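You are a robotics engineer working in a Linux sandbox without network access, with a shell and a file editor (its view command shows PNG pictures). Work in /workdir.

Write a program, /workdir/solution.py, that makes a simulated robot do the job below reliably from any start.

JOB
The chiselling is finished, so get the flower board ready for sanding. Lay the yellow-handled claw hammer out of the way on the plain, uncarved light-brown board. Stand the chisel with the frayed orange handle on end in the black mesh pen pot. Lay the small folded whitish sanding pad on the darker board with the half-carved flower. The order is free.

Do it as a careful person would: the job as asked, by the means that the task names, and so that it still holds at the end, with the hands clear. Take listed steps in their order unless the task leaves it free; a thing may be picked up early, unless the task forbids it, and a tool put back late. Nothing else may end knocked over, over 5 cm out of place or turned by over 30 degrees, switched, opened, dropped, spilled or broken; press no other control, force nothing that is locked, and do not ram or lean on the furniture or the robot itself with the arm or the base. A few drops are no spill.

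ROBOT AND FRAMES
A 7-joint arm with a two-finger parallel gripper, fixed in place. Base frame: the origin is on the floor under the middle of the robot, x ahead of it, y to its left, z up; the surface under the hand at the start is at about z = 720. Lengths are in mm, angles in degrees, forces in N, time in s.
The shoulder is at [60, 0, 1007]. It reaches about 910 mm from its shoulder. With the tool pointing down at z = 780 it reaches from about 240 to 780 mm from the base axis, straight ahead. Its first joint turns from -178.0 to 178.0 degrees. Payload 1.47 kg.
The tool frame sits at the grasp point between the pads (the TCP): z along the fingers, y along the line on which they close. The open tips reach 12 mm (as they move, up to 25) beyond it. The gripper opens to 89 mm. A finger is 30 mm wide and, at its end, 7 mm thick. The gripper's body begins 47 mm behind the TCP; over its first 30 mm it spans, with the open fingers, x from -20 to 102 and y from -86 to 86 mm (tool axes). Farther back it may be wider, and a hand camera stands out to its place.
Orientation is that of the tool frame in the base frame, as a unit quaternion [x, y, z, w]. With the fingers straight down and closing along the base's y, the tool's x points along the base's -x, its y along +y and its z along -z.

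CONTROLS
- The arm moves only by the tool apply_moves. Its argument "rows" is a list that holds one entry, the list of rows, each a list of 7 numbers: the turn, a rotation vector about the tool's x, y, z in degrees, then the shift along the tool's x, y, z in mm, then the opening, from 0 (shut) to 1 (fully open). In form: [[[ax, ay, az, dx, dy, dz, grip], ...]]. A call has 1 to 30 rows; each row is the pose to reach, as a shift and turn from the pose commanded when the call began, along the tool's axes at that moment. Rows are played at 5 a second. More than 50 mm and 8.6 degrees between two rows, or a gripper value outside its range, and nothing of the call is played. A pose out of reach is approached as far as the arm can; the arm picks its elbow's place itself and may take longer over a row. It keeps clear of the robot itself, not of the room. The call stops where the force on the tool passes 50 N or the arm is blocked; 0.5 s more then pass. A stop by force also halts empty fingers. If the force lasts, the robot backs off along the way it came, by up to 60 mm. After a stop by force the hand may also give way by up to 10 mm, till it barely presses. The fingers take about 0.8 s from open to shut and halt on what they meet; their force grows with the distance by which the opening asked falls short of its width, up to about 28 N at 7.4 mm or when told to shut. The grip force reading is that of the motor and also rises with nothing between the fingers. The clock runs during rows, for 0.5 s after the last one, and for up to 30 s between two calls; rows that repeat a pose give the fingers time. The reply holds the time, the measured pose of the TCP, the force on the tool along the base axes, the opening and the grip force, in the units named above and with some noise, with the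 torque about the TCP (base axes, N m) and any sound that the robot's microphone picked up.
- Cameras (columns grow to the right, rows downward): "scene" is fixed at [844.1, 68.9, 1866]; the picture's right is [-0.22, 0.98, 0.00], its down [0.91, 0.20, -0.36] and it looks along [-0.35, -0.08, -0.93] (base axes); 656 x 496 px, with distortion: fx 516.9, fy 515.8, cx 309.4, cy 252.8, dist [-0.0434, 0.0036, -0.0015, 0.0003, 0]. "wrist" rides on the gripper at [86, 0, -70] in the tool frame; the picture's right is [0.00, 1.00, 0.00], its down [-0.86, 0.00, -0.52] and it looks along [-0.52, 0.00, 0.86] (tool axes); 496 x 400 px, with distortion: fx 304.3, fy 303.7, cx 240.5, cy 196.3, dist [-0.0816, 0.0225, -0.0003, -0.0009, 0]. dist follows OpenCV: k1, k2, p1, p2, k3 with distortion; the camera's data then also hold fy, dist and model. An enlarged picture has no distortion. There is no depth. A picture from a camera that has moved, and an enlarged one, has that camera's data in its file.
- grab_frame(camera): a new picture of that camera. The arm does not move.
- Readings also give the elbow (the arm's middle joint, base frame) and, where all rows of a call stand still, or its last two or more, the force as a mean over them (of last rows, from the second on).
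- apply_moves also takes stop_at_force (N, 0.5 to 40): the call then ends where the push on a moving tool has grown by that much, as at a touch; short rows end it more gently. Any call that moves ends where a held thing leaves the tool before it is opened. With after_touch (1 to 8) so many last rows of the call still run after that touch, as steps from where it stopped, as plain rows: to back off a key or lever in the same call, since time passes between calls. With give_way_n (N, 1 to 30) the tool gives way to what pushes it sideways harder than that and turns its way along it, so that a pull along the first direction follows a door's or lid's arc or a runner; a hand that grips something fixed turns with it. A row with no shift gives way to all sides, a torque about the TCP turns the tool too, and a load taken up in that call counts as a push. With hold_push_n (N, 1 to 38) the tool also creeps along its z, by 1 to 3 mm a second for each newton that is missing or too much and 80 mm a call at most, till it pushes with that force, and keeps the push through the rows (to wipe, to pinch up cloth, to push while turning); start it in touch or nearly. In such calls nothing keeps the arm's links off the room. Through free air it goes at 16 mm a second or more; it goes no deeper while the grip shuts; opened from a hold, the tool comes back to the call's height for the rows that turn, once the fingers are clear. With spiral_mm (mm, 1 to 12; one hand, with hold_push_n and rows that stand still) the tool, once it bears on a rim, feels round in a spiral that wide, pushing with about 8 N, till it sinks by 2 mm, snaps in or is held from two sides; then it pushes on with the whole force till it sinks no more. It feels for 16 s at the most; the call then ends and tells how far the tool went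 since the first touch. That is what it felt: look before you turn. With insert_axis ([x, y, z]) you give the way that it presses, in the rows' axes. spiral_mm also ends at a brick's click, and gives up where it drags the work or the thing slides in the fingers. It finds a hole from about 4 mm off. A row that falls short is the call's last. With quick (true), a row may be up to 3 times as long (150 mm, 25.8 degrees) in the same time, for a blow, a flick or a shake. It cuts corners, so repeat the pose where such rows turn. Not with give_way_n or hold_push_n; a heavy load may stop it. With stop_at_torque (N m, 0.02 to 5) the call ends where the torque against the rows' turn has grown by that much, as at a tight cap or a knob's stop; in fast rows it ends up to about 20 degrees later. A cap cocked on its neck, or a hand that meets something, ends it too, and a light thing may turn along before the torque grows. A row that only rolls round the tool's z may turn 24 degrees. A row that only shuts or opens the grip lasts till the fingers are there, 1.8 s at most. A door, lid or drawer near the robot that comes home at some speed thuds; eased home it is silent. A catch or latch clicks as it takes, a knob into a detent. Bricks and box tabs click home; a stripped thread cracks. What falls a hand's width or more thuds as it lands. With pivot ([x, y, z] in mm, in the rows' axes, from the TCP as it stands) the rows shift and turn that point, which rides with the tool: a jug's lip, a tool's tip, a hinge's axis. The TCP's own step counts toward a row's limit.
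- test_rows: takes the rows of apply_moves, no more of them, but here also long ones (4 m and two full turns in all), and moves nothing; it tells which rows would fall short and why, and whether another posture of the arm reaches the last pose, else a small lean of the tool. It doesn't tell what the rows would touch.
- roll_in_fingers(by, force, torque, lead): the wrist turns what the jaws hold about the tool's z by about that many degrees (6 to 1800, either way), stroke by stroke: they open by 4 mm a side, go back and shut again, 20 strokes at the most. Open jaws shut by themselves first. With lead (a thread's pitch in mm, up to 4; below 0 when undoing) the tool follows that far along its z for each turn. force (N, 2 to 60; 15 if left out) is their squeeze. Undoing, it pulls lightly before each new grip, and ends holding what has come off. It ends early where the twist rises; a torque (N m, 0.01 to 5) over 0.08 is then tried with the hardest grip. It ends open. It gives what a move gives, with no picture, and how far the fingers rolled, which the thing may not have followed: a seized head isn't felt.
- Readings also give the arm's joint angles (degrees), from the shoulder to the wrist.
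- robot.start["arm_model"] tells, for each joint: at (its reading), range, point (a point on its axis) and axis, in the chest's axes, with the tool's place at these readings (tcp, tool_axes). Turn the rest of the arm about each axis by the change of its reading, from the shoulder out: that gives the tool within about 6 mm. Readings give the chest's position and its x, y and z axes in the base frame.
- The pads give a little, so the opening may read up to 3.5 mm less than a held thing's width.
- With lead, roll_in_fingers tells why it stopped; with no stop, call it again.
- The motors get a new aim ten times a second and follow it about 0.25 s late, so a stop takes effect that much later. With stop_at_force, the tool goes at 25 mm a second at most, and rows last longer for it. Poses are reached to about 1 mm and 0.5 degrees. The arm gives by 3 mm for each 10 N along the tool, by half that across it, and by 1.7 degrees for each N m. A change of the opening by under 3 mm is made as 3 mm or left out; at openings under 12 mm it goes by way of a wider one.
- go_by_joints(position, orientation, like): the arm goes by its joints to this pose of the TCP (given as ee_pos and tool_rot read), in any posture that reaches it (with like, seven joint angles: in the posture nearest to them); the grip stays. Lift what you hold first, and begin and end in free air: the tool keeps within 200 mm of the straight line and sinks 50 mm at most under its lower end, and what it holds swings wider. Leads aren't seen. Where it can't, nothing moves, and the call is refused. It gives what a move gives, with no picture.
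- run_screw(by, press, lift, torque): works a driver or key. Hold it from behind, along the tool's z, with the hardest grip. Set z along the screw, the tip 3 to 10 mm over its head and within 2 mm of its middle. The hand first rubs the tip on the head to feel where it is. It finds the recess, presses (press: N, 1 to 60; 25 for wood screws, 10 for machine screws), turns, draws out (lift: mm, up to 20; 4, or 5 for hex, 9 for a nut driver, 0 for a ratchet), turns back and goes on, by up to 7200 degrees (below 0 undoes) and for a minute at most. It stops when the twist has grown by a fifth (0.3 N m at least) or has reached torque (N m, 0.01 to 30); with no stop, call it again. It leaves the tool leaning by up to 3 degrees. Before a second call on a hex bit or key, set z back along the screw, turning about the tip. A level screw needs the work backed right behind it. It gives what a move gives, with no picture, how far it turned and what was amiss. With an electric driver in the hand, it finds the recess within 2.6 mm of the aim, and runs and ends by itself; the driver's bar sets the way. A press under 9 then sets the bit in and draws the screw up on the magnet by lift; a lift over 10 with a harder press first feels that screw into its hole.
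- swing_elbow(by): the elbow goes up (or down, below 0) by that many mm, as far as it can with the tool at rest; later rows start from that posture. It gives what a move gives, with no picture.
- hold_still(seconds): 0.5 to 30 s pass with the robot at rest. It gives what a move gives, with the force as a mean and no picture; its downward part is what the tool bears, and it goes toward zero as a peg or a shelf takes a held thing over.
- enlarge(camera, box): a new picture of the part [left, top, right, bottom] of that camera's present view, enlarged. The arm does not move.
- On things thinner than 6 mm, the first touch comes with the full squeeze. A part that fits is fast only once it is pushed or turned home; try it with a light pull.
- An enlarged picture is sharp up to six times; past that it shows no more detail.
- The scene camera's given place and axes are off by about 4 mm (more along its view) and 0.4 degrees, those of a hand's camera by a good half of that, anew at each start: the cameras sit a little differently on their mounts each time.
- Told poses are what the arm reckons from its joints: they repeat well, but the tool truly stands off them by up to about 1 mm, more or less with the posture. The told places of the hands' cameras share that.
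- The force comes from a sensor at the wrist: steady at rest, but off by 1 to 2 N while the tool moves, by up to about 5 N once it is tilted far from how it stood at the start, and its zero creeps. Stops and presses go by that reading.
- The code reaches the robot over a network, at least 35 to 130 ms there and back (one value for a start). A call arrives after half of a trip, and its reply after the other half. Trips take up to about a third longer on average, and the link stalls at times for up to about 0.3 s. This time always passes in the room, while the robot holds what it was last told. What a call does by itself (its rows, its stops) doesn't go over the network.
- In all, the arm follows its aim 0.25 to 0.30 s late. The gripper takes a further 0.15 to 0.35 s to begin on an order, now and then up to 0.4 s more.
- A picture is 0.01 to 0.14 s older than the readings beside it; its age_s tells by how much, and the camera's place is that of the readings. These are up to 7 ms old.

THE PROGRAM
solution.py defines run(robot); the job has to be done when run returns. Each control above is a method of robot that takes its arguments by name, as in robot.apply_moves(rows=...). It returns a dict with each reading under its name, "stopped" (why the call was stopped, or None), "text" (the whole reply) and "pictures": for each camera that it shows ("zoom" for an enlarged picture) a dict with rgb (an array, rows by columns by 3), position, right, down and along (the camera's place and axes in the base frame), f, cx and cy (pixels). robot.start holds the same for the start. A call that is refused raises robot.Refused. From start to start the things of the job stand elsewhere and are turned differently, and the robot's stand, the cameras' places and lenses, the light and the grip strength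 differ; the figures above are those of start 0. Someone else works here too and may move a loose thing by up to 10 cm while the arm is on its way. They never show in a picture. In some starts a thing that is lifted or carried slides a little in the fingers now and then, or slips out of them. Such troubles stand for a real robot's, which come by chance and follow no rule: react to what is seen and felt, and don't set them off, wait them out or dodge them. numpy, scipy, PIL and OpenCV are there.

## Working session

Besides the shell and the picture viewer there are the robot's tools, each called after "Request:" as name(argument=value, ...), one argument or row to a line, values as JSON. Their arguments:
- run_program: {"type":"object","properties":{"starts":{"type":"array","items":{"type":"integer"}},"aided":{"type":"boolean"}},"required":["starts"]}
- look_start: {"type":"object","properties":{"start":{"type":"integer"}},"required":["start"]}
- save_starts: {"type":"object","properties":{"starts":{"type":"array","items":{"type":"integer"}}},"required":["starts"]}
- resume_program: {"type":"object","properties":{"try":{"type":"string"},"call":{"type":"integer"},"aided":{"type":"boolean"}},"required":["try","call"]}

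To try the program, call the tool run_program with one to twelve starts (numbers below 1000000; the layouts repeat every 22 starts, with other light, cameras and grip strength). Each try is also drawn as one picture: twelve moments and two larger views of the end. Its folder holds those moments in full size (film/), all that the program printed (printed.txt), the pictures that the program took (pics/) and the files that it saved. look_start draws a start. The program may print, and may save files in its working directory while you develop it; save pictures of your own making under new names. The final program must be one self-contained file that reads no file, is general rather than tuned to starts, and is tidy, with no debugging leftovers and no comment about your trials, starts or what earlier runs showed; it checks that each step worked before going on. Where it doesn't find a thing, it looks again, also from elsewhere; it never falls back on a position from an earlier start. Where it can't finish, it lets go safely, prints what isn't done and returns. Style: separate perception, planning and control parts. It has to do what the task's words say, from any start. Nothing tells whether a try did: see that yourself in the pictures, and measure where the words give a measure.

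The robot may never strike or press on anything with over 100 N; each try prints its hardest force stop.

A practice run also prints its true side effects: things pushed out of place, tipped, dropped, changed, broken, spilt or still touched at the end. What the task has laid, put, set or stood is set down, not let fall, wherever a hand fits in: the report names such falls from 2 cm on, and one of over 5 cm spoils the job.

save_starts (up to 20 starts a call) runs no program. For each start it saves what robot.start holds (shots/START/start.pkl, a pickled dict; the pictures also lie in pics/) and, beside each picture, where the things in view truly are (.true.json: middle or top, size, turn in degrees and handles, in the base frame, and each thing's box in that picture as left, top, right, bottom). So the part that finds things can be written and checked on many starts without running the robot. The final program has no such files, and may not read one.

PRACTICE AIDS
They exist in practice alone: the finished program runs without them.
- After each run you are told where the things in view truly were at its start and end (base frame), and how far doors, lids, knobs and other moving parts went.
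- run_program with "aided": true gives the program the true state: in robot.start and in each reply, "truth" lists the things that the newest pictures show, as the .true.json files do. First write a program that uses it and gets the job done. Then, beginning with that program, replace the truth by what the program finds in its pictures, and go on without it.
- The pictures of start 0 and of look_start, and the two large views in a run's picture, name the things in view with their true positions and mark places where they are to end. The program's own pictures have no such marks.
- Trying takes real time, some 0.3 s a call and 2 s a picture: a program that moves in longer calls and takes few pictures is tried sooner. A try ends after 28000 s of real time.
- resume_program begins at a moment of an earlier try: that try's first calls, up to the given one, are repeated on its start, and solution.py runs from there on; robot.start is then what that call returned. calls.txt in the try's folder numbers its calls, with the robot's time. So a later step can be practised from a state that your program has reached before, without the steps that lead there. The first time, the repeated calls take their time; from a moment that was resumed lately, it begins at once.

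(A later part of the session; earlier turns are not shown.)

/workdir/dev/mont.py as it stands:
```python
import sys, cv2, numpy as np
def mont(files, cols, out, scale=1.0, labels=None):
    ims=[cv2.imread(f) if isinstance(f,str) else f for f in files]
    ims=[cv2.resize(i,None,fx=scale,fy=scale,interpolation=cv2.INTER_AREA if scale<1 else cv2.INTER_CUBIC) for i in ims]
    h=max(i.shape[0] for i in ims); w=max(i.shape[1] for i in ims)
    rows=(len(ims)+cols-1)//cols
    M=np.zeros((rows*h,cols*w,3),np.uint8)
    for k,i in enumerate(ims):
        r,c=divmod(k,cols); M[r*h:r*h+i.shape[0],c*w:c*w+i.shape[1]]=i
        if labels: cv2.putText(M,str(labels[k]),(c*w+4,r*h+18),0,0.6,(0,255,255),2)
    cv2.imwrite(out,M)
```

View /workdir/dev/m0.png

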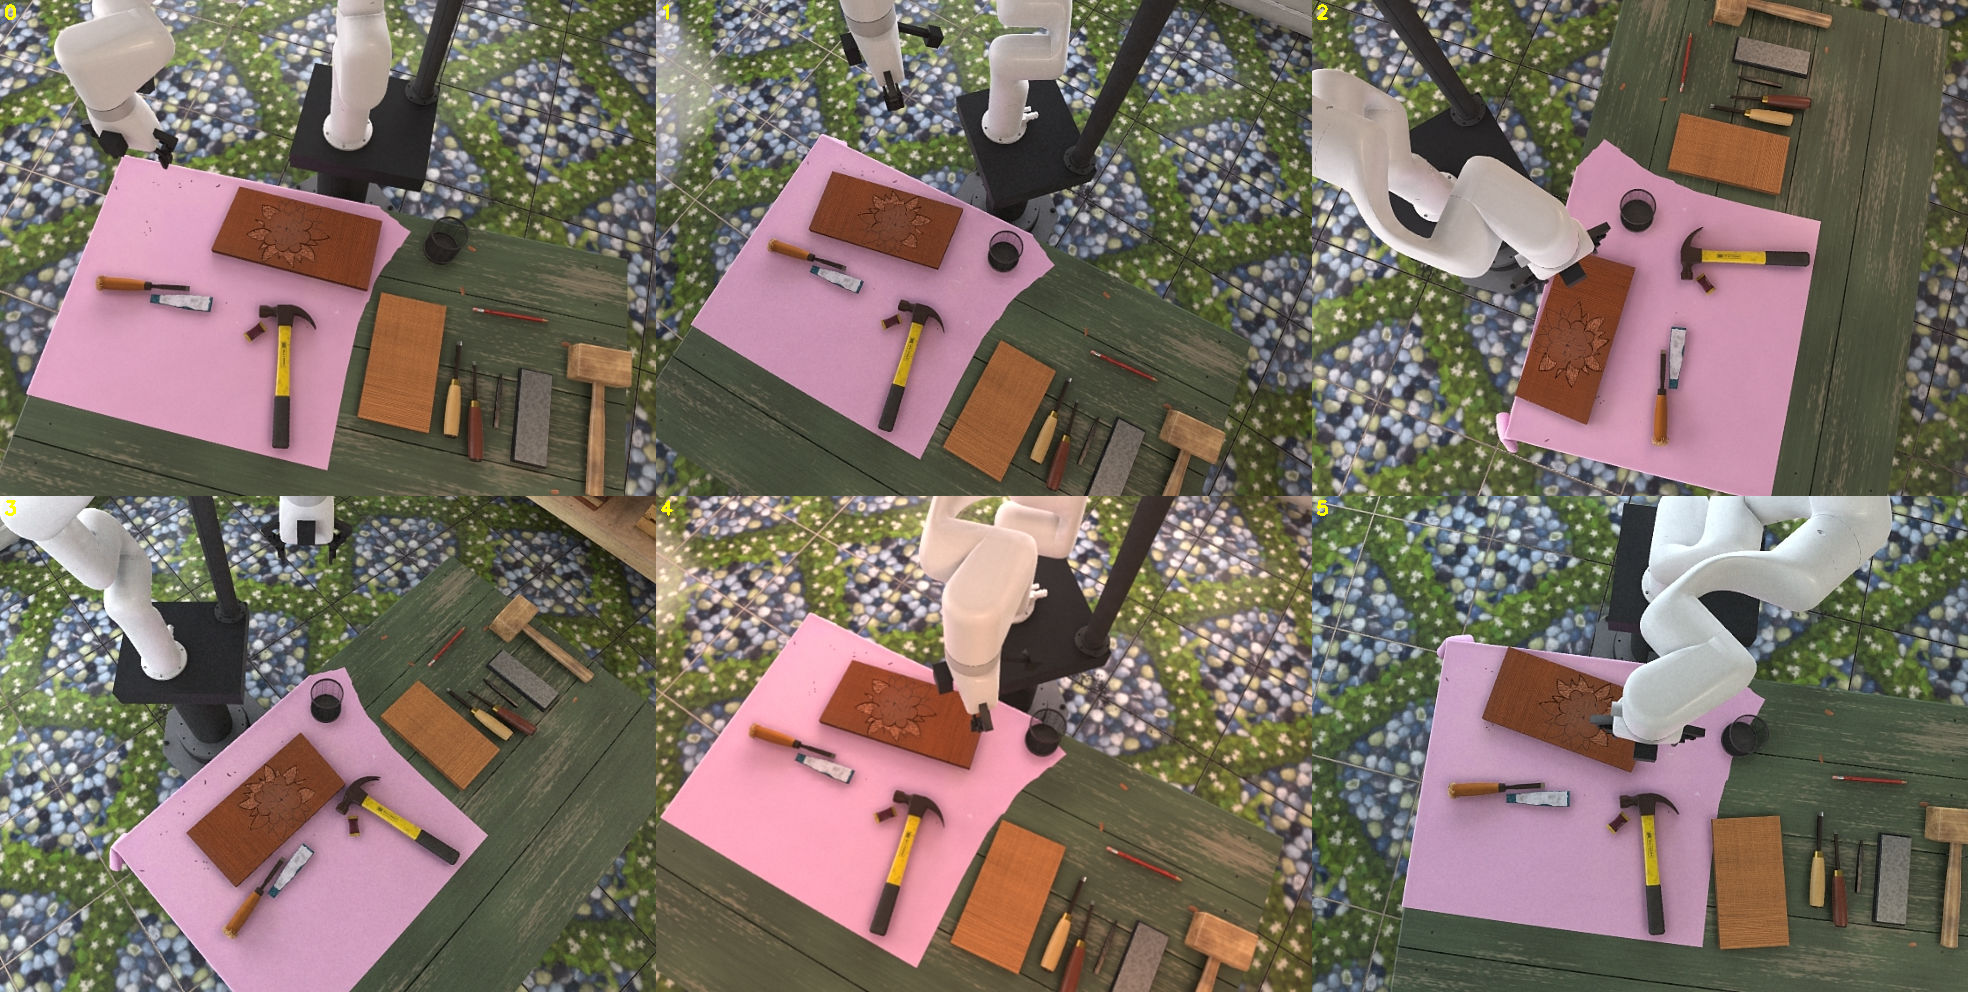

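View /workdir/dev/m6.png

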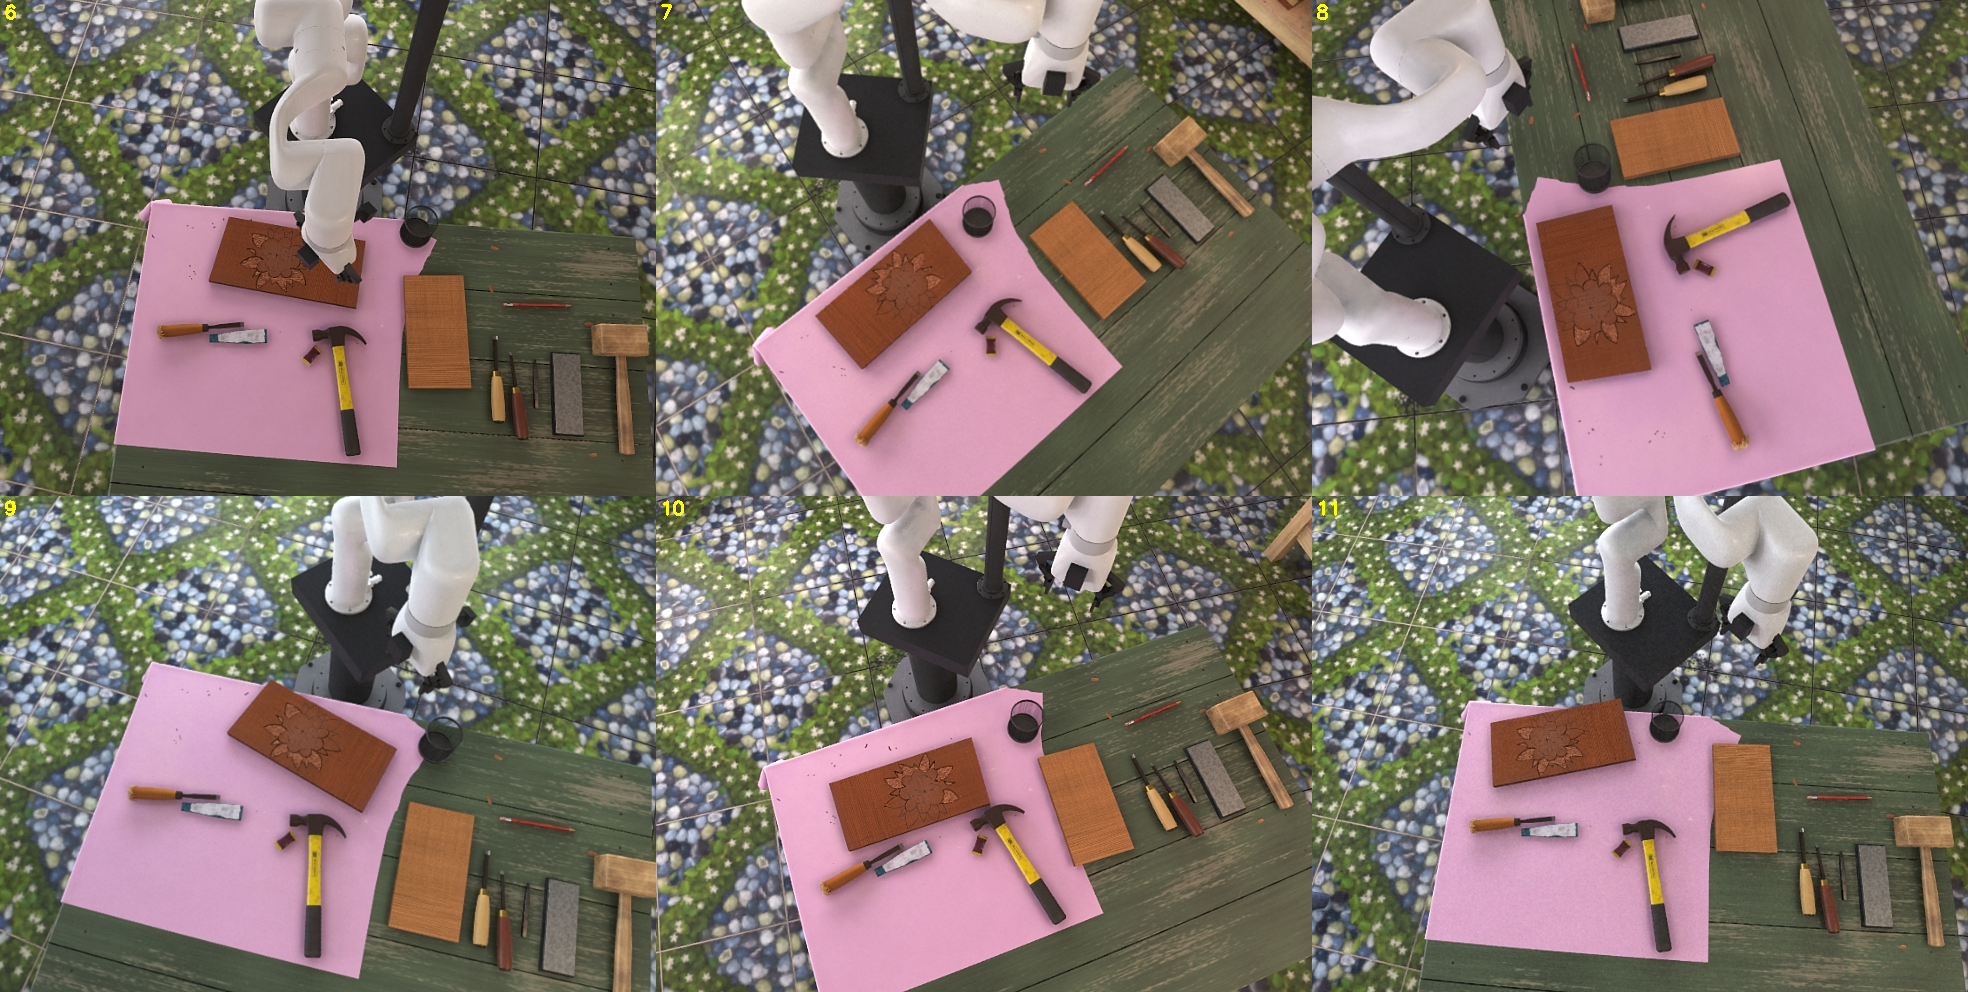

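View /workdir/dev/m12.png

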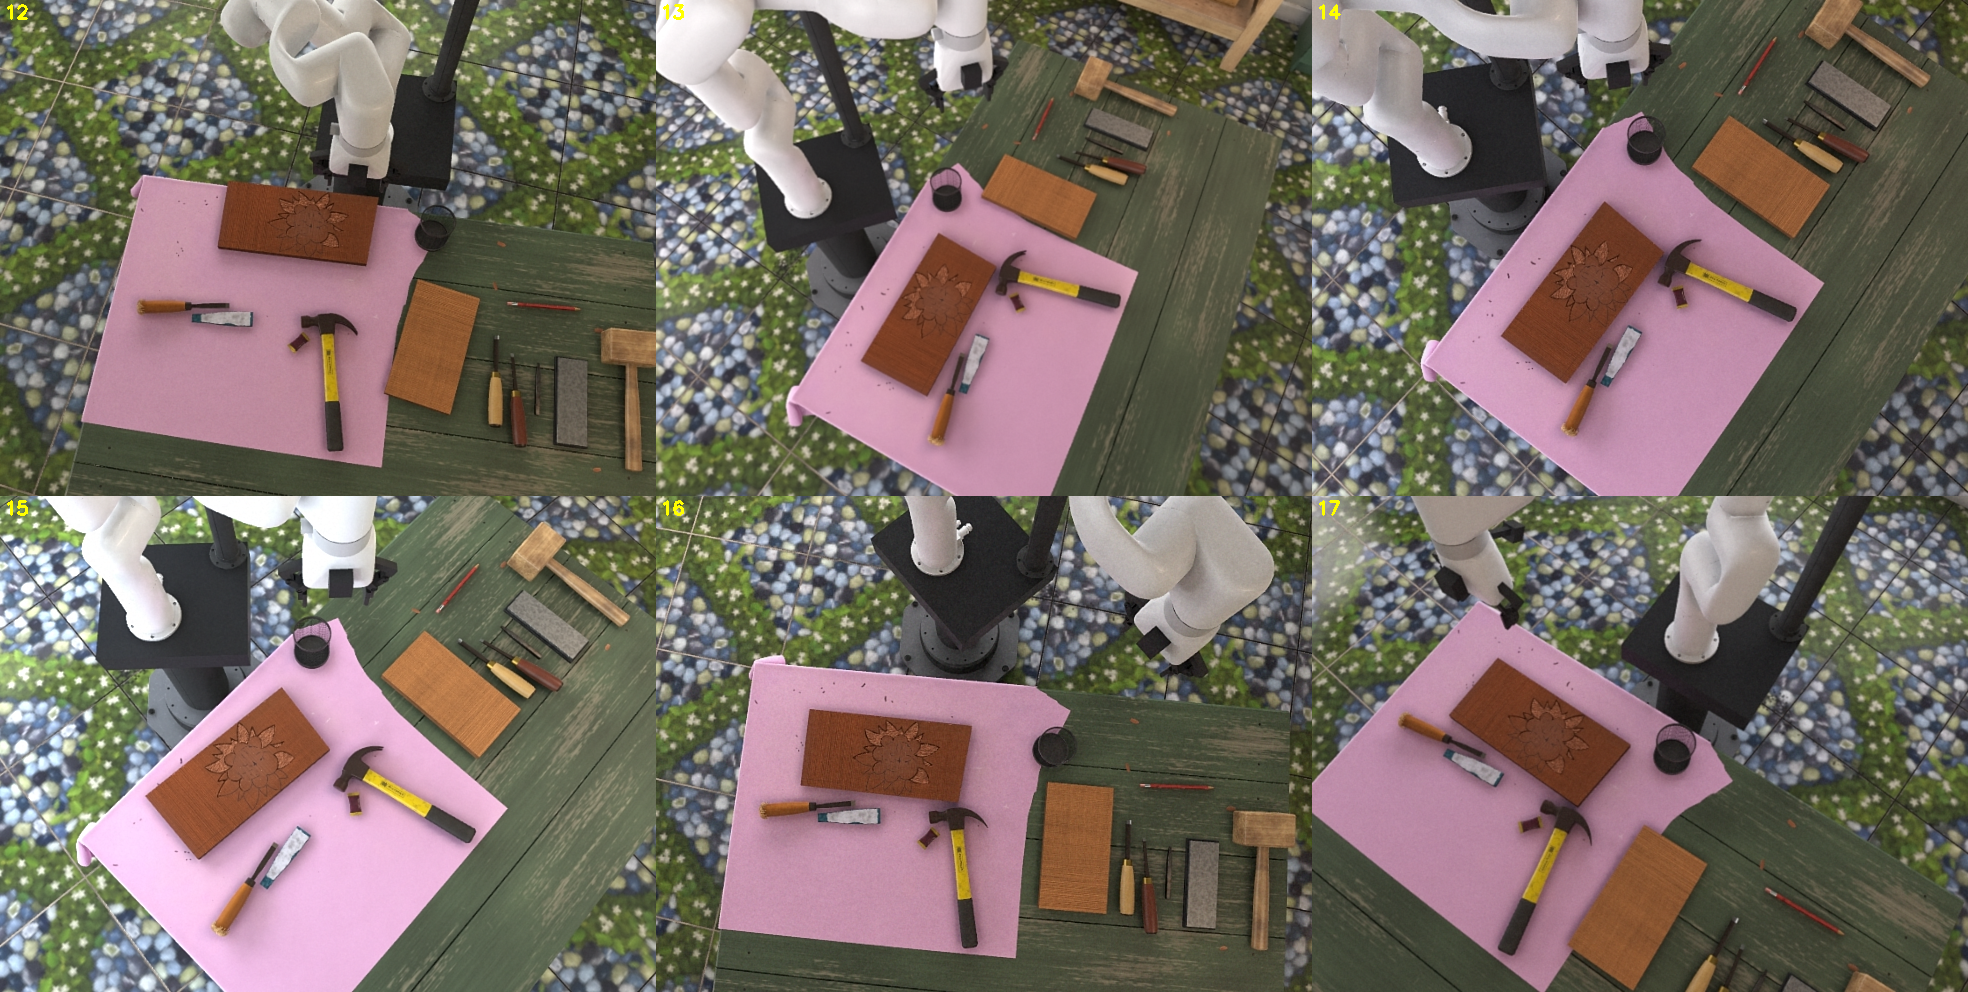

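View /workdir/dev/m18.png

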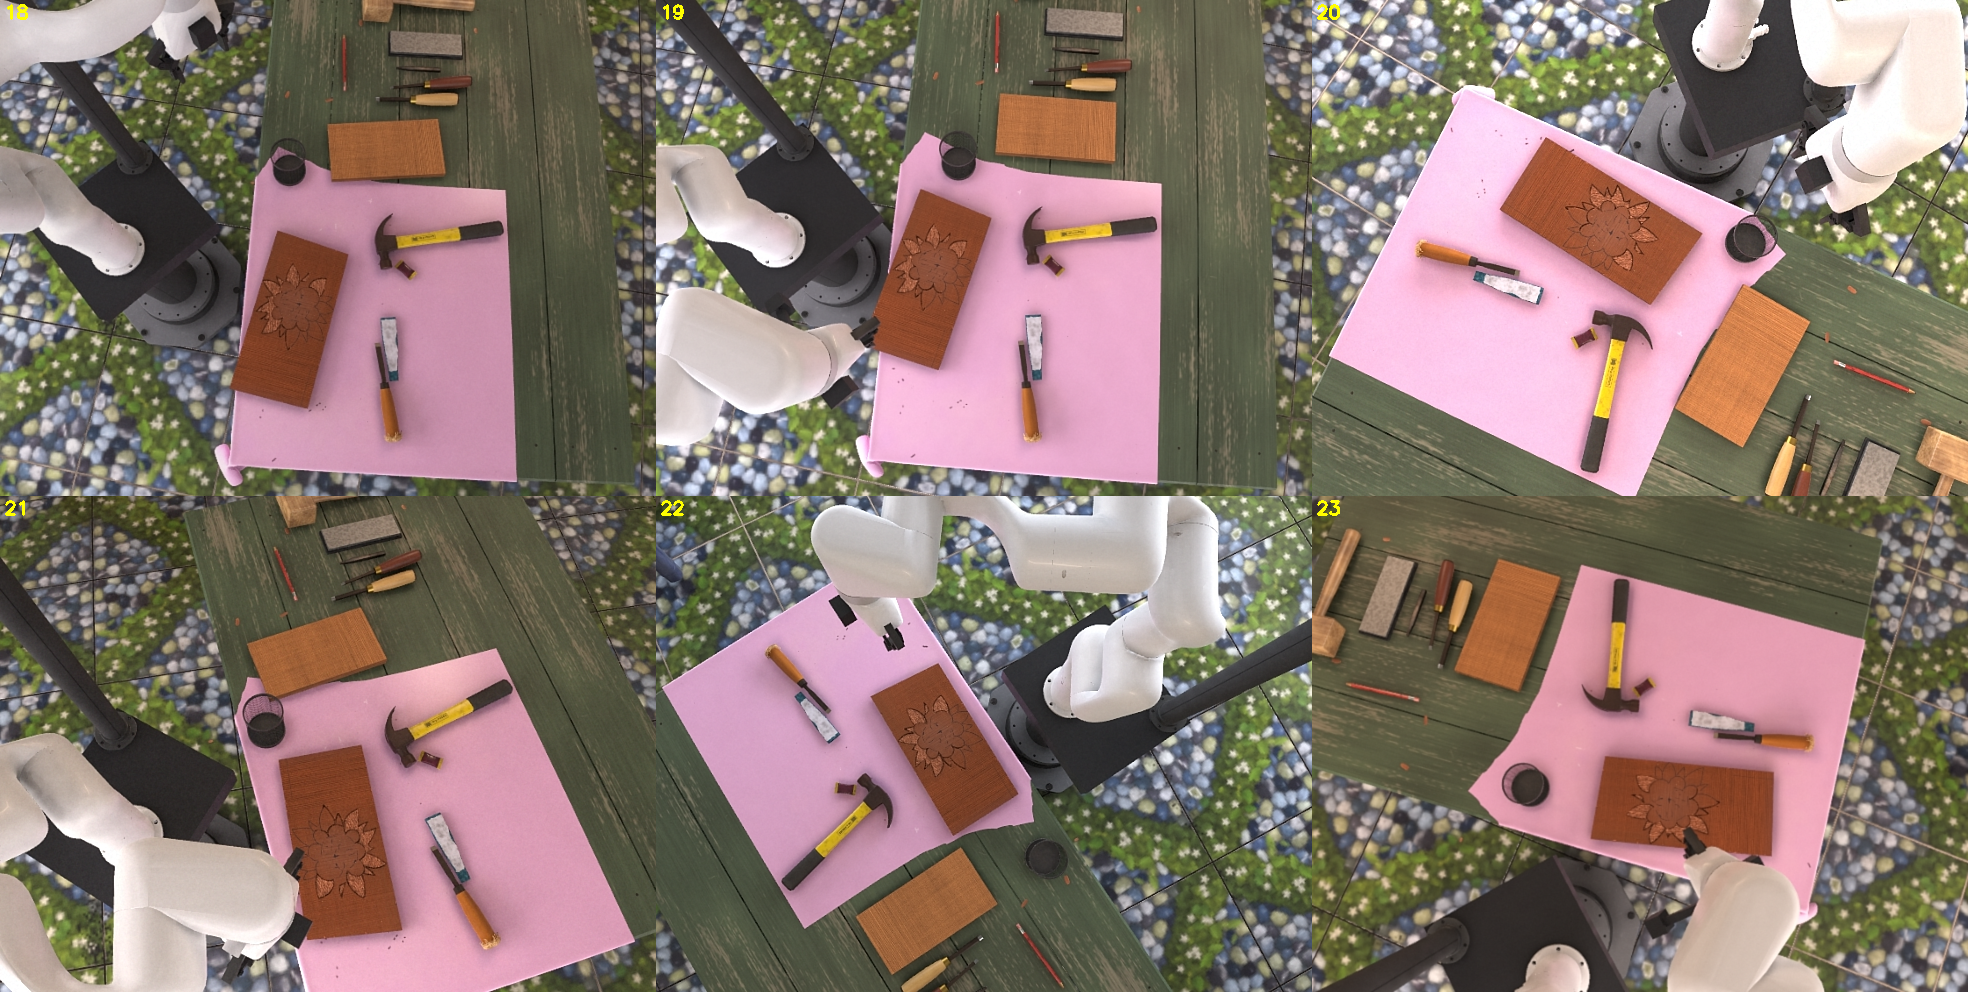

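```bash
cd /workdir; python3 -c "
import json,pickle
import numpy as np
from scipy.spatial.transform import Rotation as R
for i in range(40):
    d=pickle.load(open(f'shots/{i}/start.pkl','rb'))
    print(i,d['tool_rot'],d['joint angles'],d['width'],d['pictures']['wrist']['f'],d['pictures']['wrist']['rgb'].shape,d['pictures']['scene']['rgb'].shape, np.round(R.from_quat(d['tool_rot']).inv().apply(d['pictures']['wrist']['position']-d['ee_pos']),1))
" | head -24
cat > solution.py <<'E'
import numpy as np, pickle
from scipy.spatial.transform import Rotation as R
def down(yaw, tilt=0):
    # yaw: heading of tool x
    c,s=np.cos(np.radians(yaw)),np.sin(np.radians(yaw))
    M=np.array([[c,s,0],[s,-c,0],[0,0,-1.]]).T
    return R.from_matrix(M)*R.from_euler('y',tilt,degrees=True)
def run(robot):
    st=[robot.start]
    def go(p,r,g=1.0,**k):
        p0=np.array(st[0]['ee_pos']); r0=R.from_quat(st[0]['tool_rot'])
        d=r0.inv().apply(np.array(p)-p0); rv=(r0.inv()*r).as_rotvec(degrees=True)
        n=int(max(np.linalg.norm(d)/40,np.linalg.norm(rv)/7))+1
        rows=[[*(rv*(i/n)),*(d*(i/n)),g] for i in range(1,n+1)]
        rows=[[float(x) for x in r] for r in rows]
        st[0]=robot.apply_moves(rows=[rows],**k)
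        print(st[0]['text'], list(st[0].get('pictures',{})))
    T={t['name']:t for t in robot.start['truth']} if isinstance(robot.start['truth'],list) else None
    print(robot.start['truth'])
    for n,t in T.items():
        if 'cover' in n or 'box' not in t: continue
        b=t['box']; cx,cy=(b[0]+b[2])/2,(b[1]+b[3])/2; h=max(b[2]-b[0],(b[3]-b[1])*1.33,100)/2+5
        r=robot.enlarge(camera='scene',box=[cx-h,cy-h*.756,cx+h,cy+h*.756])
        print(r['text'],{a:(b if a!='rgb' else b.shape) for a,b in r['pictures']['zoom'].items()})
    for n in ['flat chisel with the frayed handle','folded sanding pad','claw hammer','pen pot']:
        c=T[n]['centre']
        go([c[0]-30,c[1],900 if n=='pen pot' else 830],down(180))
        r=robot.grab_frame(camera='wrist'); print(r['text'])
        if n=='claw hammer': go([c[0]-30,c[1],950],down(180))
    for g in [0.8,0.6,0.4,0.2,0,1]:
        go([450,0,950],down(180),g)
        r=robot.grab_frame(camera='wrist')
    print(robot.test_rows(rows=[[[0,0,0,-500,0,150,1]]]))
E
```

```text
0 [0.0, 1.0, 0.0, 0.0] [-71.5, 2.1, 28.8, 99.4, -1.0, 78.8, 137.5] 88.8 304.3 (400, 496, 3) (496, 656, 3) [ 86.   -0.5 -69.7]
1 [0.0, 1.0, 0.0, 0.0] [72.5, -41.7, -32.7, 116.1, -21.4, 100.0, -137.0] 88.9 304.3 (400, 496, 3) (496, 656, 3) [ 86.   -0.3 -69.7]
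2 [0.0, 1.0, 0.0, 0.0] [68.1, -16.9, -34.0, 116.8, -9.5, 77.5, -142.6] 88.8 304.3 (400, 496, 3) (496, 656, 3) [ 85.    0.1 -69.5]
3 [-0.002, 1.0, 0.0, 0.001] [94.9, -16.1, 0.8, 113.5, 0.2, 82.6, -84.5] 88.8 304.3 (400, 496, 3) (496, 656, 3) [ 85.2   0.7 -69.6]
4 [0.0, 1.0, 0.0, 0.0] [57.7, -5.3, 0.8, 104.2, 0.1, 81.1, -121.5] 88.8 304.3 (400, 496, 3) (496, 656, 3) [ 86.1  -0.5 -69.2]
5 [0.0, 1.0, 0.0, 0.0] [-92.5, -51.0, 60.5, 115.9, 42.7, 93.9, 139.2] 88.8 304.3 (400, 496, 3) (496, 656, 3) [ 86.5  -0.2 -69.2]
6 [0.0, 1.0, 0.001, 0.0] [51.5, 4.3, 0.7, 87.4, 0.0, 88.3, -127.8] 88.7 304.3 (400, 496, 3) (496, 656, 3) [ 86.    0.1 -69.8]
7 [0.0, 1.0, 0.0, 0.0] [83.4, 1.4, 0.1, 94.6, 0.0, 84.0, -96.5] 88.9 304.3 (400, 496, 3) (496, 656, 3) [ 85.9   0.5 -69.6]
8 [0.0, 1.0, 0.0, 0.0] [85.8, -15.6, 0.1, 120.2, 0.0, 75.4, -94.1] 88.7 304.3 (400, 496, 3) (496, 656, 3) [ 85.1  -0.3 -69.5]
9 [0.0, 1.0, 0.0, 0.0] [68.0, -12.3, 0.4, 112.5, 0.1, 79.8, -111.6] 88.8 304.3 (400, 496, 3) (496, 656, 3) [ 85.8  -0.2 -69.5]
10 [0.0, 1.0, 0.001, 0.0] [85.1, -13.4, 0.5, 112.5, 0.1, 80.9, -94.4] 88.8 304.3 (400, 496, 3) (496, 656, 3) [ 85.5  -0.3 -69.6]
11 [0.0, 1.0, 0.0, 0.0] [88.6, -18.3, 0.3, 122.5, 0.1, 75.8, -91.2] 88.8 304.3 (400, 496, 3) (496, 656, 3) [ 84.7   0.2 -69.4]
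12 [0.0, 1.0, -0.003, -0.003] [79.7, -53.3, -44.6, 113.5, -36.0, 107.0, -142.4] 88.9 304.3 (400, 496, 3) (496, 656, 3) [ 85.5  -0.7 -69.2]
13 [0.0, 1.0, 0.0, 0.0] [74.1, -9.8, 0.6, 104.9, 0.1, 84.9, -105.4] 88.8 304.3 (400, 496, 3) (496, 656, 3) [ 86.1   0.4 -69.5]
14 [0.0, 1.0, 0.0, 0.0] [81.7, -16.6, 0.5, 115.9, 0.1, 80.6, -97.8] 88.8 304.3 (400, 496, 3) (496, 656, 3) [ 85.8   0.5 -69.6]
15 [0.0, 1.0, 0.0, 0.0] [65.6, -9.3, 0.7, 105.3, 0.1, 84.1, -113.8] 88.9 304.3 (400, 496, 3) (496, 656, 3) [ 85.7   0.5 -69.5]
16 [0.001, 1.0, -0.001, 0.0] [96.0, 5.8, 0.6, 92.6, 0.0, 81.7, -83.3] 89.0 304.3 (400, 496, 3) (496, 656, 3) [ 86.    0.3 -69.6]
17 [0.0, 1.0, 0.0, 0.0] [-39.4, -12.9, 4.3, 111.0, 1.0, 81.8, 144.6] 88.8 304.3 (400, 496, 3) (496, 656, 3) [ 85.    0.2 -69.6]
18 [0.001, 1.0, 0.0, 0.0] [89.7, -22.2, 1.3, 114.5, 0.5, 87.7, -89.0] 88.7 304.3 (400, 496, 3) (496, 656, 3) [ 86.3  -0.4 -69.3]
19 [0.001, 1.0, 0.0, 0.0] [79.4, -44.3, -47.6, 113.9, -31.4, 98.1, -143.5] 88.7 304.3 (400, 496, 3) (496, 656, 3) [ 87.2   0.5 -68.8]
20 [0.0, 1.0, -0.001, 0.0] [76.3, -12.6, 0.2, 103.4, 0.0, 89.2, -103.5] 88.8 304.3 (400, 496, 3) (496, 656, 3) [ 85.1   0.1 -69.3]
21 [0.0, 1.0, 0.0, 0.0] [73.9, -50.8, -48.6, 123.3, -35.7, 94.6, -145.1] 88.8 304.3 (400, 496, 3) (496, 656, 3) [ 85.4   0.4 -69.1]
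22 [-0.001, 1.0, 0.0, 0.0] [-37.5, -16.6, -1.0, 112.7, -0.3, 83.9, 141.5] 88.8 304.3 (400, 496, 3) (496, 656, 3) [ 86.    0.8 -69.3]
23 [0.0, 1.0, 0.001, 0.0] [76.5, -46.3, -43.7, 125.1, -29.9, 91.7, -137.9] 88.9 304.3 (400, 496, 3) (496, 656, 3) [ 85.2   0.5 -69.6]
```

Request:
run_program(
  starts=[0],
  aided=true,
)

```text
start 0: the program ran to its end; ended at 23 s after 22 calls; force stops 0; side effects: none; picture: runs/003_start0/film.png
truly, at the start (base frame, mm): claw hammer middle [697.0, -9.0, 734.0], turned 102.0 degrees; practice blank middle [611.0, 235.0, 729.0], turned -180.0 degrees; flat chisel with the frayed handle middle [576.0, -375.0, 734.0], turned 100.0 degrees; pen pot middle [327.0, 280.0, 769.0], turned 133.0 degrees; folded sanding pad middle [588.0, -269.0, 724.0]; half-carved flower board middle [375.0, -57.0, 729.0], turned -91.0 degrees; pink table cover middle [492.0, -275.0, 699.0], its own corners [[868.0, -553.0, 595.0], [868.0, 120.0, 720.0], [247.0, 108.0, 595.0], [215.0, -582.0, 559.0]], 76% lying open
truly, at the end (base frame, mm): claw hammer middle [697.0, -9.0, 734.0], turned 102.0 degrees; practice blank middle [611.0, 235.0, 729.0], turned -180.0 degrees; flat chisel with the frayed handle middle [576.0, -375.0, 734.0], turned 100.0 degrees; pen pot middle [327.0, 280.0, 769.0], turned 133.0 degrees; folded sanding pad middle [588.0, -269.0, 724.0]; half-carved flower board middle [375.0, -57.0, 729.0], turned -91.0 degrees; wrapped sweet middle [621.0, -98.0, 726.0], turned 140.0 degrees; pink table cover middle [492.0, -275.0, 699.0], its own corners [[868.0, -553.0, 595.0], [868.0, 120.0, 720.0], [247.0, 108.0, 595.0], [215.0, -582.0, 559.0]], 76% lying open; wood chip middle [420.0, 345.0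, 721.0], turned -161.0 degrees; wood chip middle [310.0, 355.0, 721.0], turned -105.0 degrees
06.9]
chest axes: [[1.0, 0.0, 0.0], [0.0, 1.0, 0.0], [0.0, 0.0, 1.0]] []
time: 23.1
ee_pos: [450.1, 0.4, 950.5]
tool_rot: [-0.001, 1.0, -0.003, 0.0]
ft_force: [-0.4, -0.2, -0.6]
torque: [0.03, -0.07, 0.0]
width: 88.4
grip_force: 0.0
joint angles: [80.2, 82.1, -117.5, 127.7, 65.9, 105.9, 127.0]
elbow: [154.0, 275.1, 1071.8]
joints allow a turn about the tool's z of: [50.0, -340.0]
chest position: [0.0, -0.0, 1006.9]
chest axes: [[1.0, 0.0, 0.0], [0.0, 1.0, 0.0], [0.0, 0.0, 1.0]] []
{'stopped': None, 'text': 'would fall short: row 1 (row 1: the arm is stretched; short by 181.0 mm and 0.0 degrees; no clear posture reaches the last pose from here)', 'would fall short': 'row 1 (row 1: the arm is stretched; short by 181.0 mm and 0.0 degrees; no clear posture reaches the last pose from here)', 'truth': [{'name': 'claw hammer', 'centre': [697.0, -9.0, 734.0], 'size': [128.0, 307.0, 29.0], 'yaw': 102.0, 'tilt': 1, 'foot_top_z': [718.0, 749.0]}, {'name': 'practice blank', 'centre': [611.0, 235.0, 729.0], 'size': [280.0, 150.0, 18.0], 'yaw': -180.0, 'tilt': 0, 'foot_top_z': [720.0, 738.0]}, {'name': 'flat chisel with the frayed handle', 'centre': [576.0, -375.0, 734.0], 'size': [211.0, 38.0, 38.0], 'yaw': 100.0, 'tilt': 8, 'foot_top_z': [707.0, 761.0]}, {'name': 'pen pot', 'centre': [327.0, 280.0, 769.0], 'size': [80.0, 80.0, 98.0], 'yaw': 133.0, 'tilt': 0, 'foot_top_z': [720.0, 818.0]}, {'name': 'folded sanding pad', 'centre': [588.0, -269.0, 724.0], 'corners': [[565.0, -215.0, 721.0], [590.0, -351.0, 723.0], [607.0, -349.0, 723.0], [598.0, -211.0, 721.0]], 'top_z': 729.0}, {'name': 'half-carved flower board', 'centre': [375.0, -57.0, 729.0], 'size': [378.0, 183.0, 18.0], 'yaw': -91.0, 'tilt':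 0, 'foot_top_z': [720.0, 738.0]}, {'name': 'wrapped sweet', 'centre': [621.0, -98.0, 726.0], 'size': [49.0, 26.0, 11.0], 'yaw': 140.0, 'tilt': 0, 'foot_top_z': [720.0, 731.0]}, {'name': 'pink table cover', 'centre': [492.0, -275.0, 699.0], 'corners': [[298.0, 205.0, 720.0], [231.0, -606.0, 593.0], [868.0, -553.0, 595.0], [868.0, 120.0, 720.0]], 'top_z': 721.0, 'own_corners': [[868.0, -553.0, 595.0], [868.0, 120.0, 720.0], [247.0, 108.0, 595.0], [215.0, -582.0, 559.0]], 'lies_open': 0.76}, {'name': 'wood chip', 'centre': [420.0, 345.0, 721.0], 'size': [20.0, 7.0, 2.0], 'yaw': -161.0, 'tilt': 0, 'foot_top_z': [720.0, 722.0]}, {'name': 'wood chip', 'centre': [310.0, 355.0, 721.0], 'size': [19.0, 9.0, 2.0], 'yaw': -105.0, 'tilt': 0, 'foot_top_z': [720.0, 722.0]}], 'pictures': {}}
```

```bash
cd /workdir; ls runs/003_start0 runs/003_start0/pics; cat runs/003_start0/calls.txt | cut -c1-200; sed -n 2,60p runs/003_start0/printed.txt | cut -c1-400; grep -n "joint angles" runs/003_start0/printed.txt
```

```text
runs/003_start0:
calls.txt
film
film.png
pics
printed.txt
solution.py

runs/003_start0/pics:
000_scene.json
000_scene.png
000_wrist.json
000_wrist.png
002_wrist.json
002_wrist.png
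004_wrist.json
004_wrist.png
007_wrist.json
007_wrist.png
011_wrist.json
011_wrist.png
013_wrist.json
013_wrist.png
015_wrist.json
015_wrist.png
018_wrist.json
018_wrist.png
020_wrist.json
020_wrist.png
022_wrist.json
022_wrist.png
024_wrist.json
024_wrist.png
1 2.0 s apply_moves
2 2.0 s grab_frame
3 3.3 s apply_moves
4 3.3 s grab_frame
5 6.4 s apply_moves
6 6.4 s grab_frame
7 8.4 s apply_moves
8 13.4 s apply_moves
9 13.4 s grab_frame
10 15.9 s apply_moves
11 15.9 s grab_frame
12 17.3 s apply_moves
13 17.4 s grab_frame
14 18.7 s apply_moves
15 18.8 s grab_frame
16 20.2 s apply_moves
17 20.4 s grab_frame
18 21.7 s apply_moves
19 21.8 s grab_frame
20 23.1 s apply_moves
21 23.2 s grab_frame
22 23.3 s test_rows
time: 2.0
ee_pos: [546.4, -375.5, 830.5]
tool_rot: [0.0, 1.0, 0.0, -0.001]
ft_force: [0.2, -0.2, -0.2]
torque: [0.02, 0.02, 0.01]
width: 88.8
grip_force: 0.1
joint angles: [-56.7, 38.6, 24.3, 89.0, -18.0, 56.3, 153.0]
elbow: [199.1, -172.0, 1206.1]
joints allow a turn about the tool's z of: [60.0, -350.0]
chest position: [0.0, -0.0, 1006.9]
chest axes: [[1.0, 0.0, 0.0], [0.0, 1.0, 0.0], [0.0, 0.0, 1.0]] []
taken
time: 3.3
ee_pos: [556.4, -269.1, 829.9]
tool_rot: [0.0, 1.0, -0.002, 0.0]
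ft_force: [-0.1, -0.3, 0.1]
torque: [0.05, -0.01, 0.0]
width: 88.8
grip_force: 0.0
joint angles: [-52.4, 30.0, 27.4, 103.8, -17.6, 50.4, 163.2]
elbow: [193.1, -133.1, 1238.1]
joints allow a turn about the tool's z of: [20.0, -360.0]
chest position: [0.0, -0.0, 1006.9]
chest axes: [[1.0, 0.0, 0.0], [0.0, 1.0, 0.0], [0.0, 0.0, 1.0]] []
taken
time: 6.4
ee_pos: [667.8, -9.8, 831.0]
tool_rot: [0.001, 1.0, 0.002, 0.0]
ft_force: [-0.4, -0.2, -0.4]
torque: [0.02, -0.05, 0.0]
width: 88.8
grip_force: 0.0
joint angles: [5.7, 34.9, -8.3, 91.6, 6.1, 53.9, 175.3]
elbow: [270.0, 12.8, 1217.2]
joints allow a turn about the tool's z of: [20.0, -360.0]
chest position: [0.0, -0.0, 1006.9]
chest axes: [[1.0, 0.0, 0.0], [0.0, 1.0, 0.0], [0.0, 0.0, 1.0]] []
taken
time: 8.4
ee_pos: [666.9, -7.7, 949.1]
tool_rot: [0.001, 1.0, 0.002, 0.0]
ft_force: [-0.4, -0.2, -0.5]
torque: [0.01, -0.05, -0.01]
width: 88.8
grip_force: 0.1
joint angles: [8.6, 28.3, -12.4, 82.4, 6.5, 70.0, 175.5]
elbow: [243.9, 16.1, 1240.9]
joints allow a turn about the tool's z of: [0.0, -360.0]
chest position: [0.0, -0.0, 1006.9]
chest axes: [[1.0, 0.0, 0.0], [0.0, 1.0, 0.0], [0.0, 0.0, 1.0]] []
time: 13.4
ee_pos: [295.6, 278.0, 898.5]
tool_rot: [-0.001, 1.0, -0.001, 0.003]
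ft_force: [-0.4, 0.1, -0.6]
torque: [-0.02, -0.06, 0.0]
width: 88.8
grip_force: 0.1
joint angles: [120.4, 114.1, -124.5, 136.0, 83.2, 130.4, 169.3]
9:joint angles: [-56.7, 38.6, 24.3, 89.0, -18.0, 56.3, 153.0]
22:joint angles: [-52.4, 30.0, 27.4, 103.8, -17.6, 50.4, 163.2]
35:joint angles: [5.7, 34.9, -8.3, 91.6, 6.1, 53.9, 175.3]
48:joint angles: [8.6, 28.3, -12.4, 82.4, 6.5, 70.0, 175.5]
60:joint angles: [120.4, 114.1, -124.5, 136.0, 83.2, 130.4, 169.3]
73:joint angles: [79.9, 81.9, -117.5, 127.4, 66.0, 106.1, 126.9]
85:joint angles: [80.2, 82.2, -117.5, 127.8, 66.1, 106.0, 126.9]
97:joint angles: [80.0, 82.1, -117.6, 127.6, 66.0, 106.1, 127.3]
109:joint angles: [80.0, 82.1, -117.6, 127.7, 66.0, 106.1, 127.3]
121:joint angles: [80.1, 81.8, -117.5, 128.1, 66.4, 105.9, 126.4]
133:joint angles: [80.2, 82.1, -117.5, 127.7, 65.9, 105.9, 127.0]
```

View /workdir/runs/003_start0/film.png

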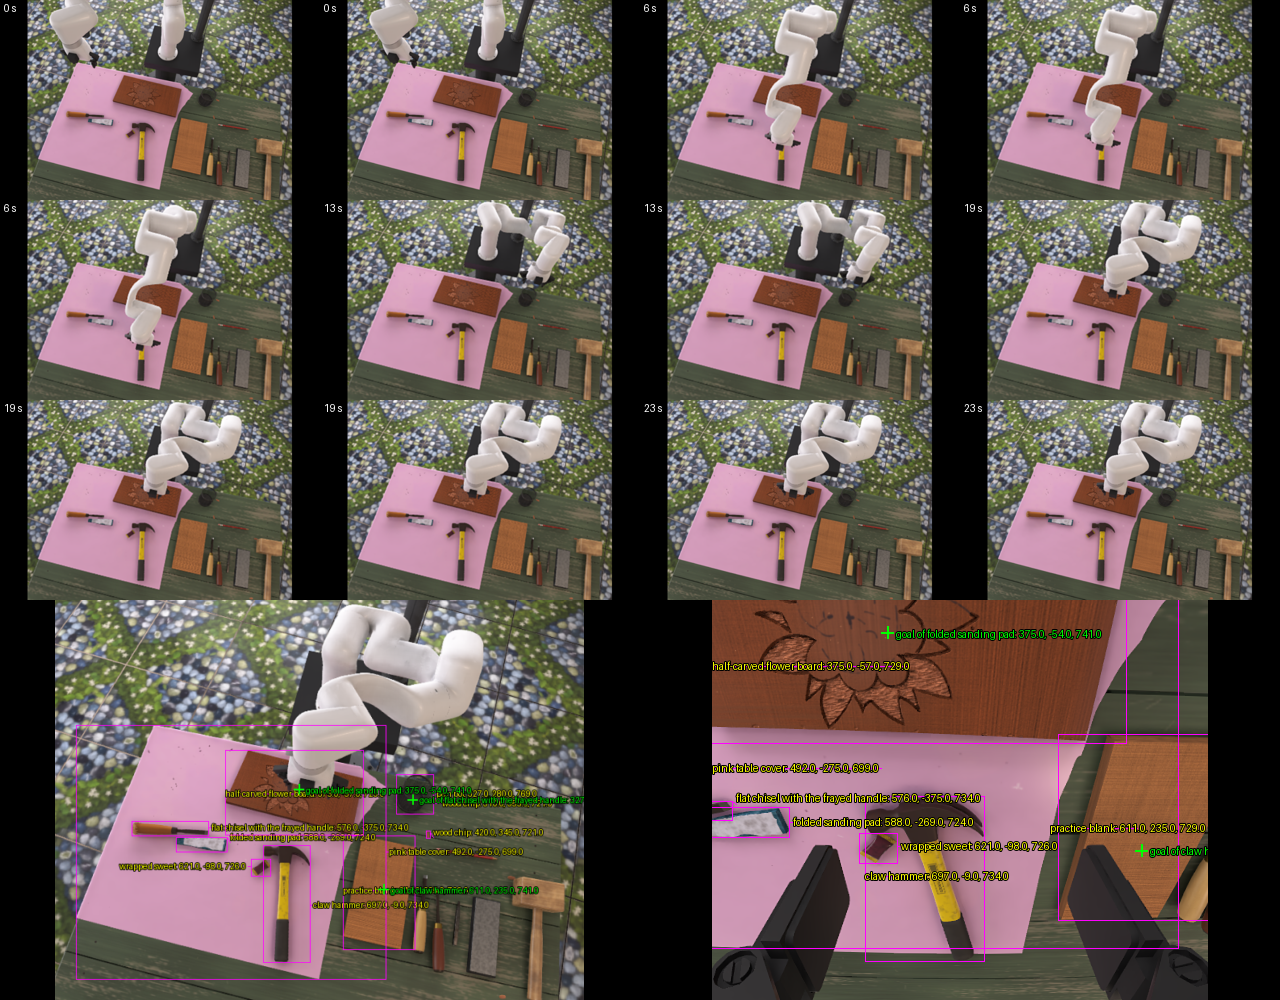

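```bash
cd /workdir; python3 -c "
import sys,glob; sys.path.insert(0,'dev')
from mont import *
f=sorted(glob.glob('runs/003_start0/pics/*wrist.png'))[1:]
mont(f[:4],2,'dev/a.png',1.6)
mont(f[4:],3,'dev/b.png',0.8)
"
```

```text
(no output)
```

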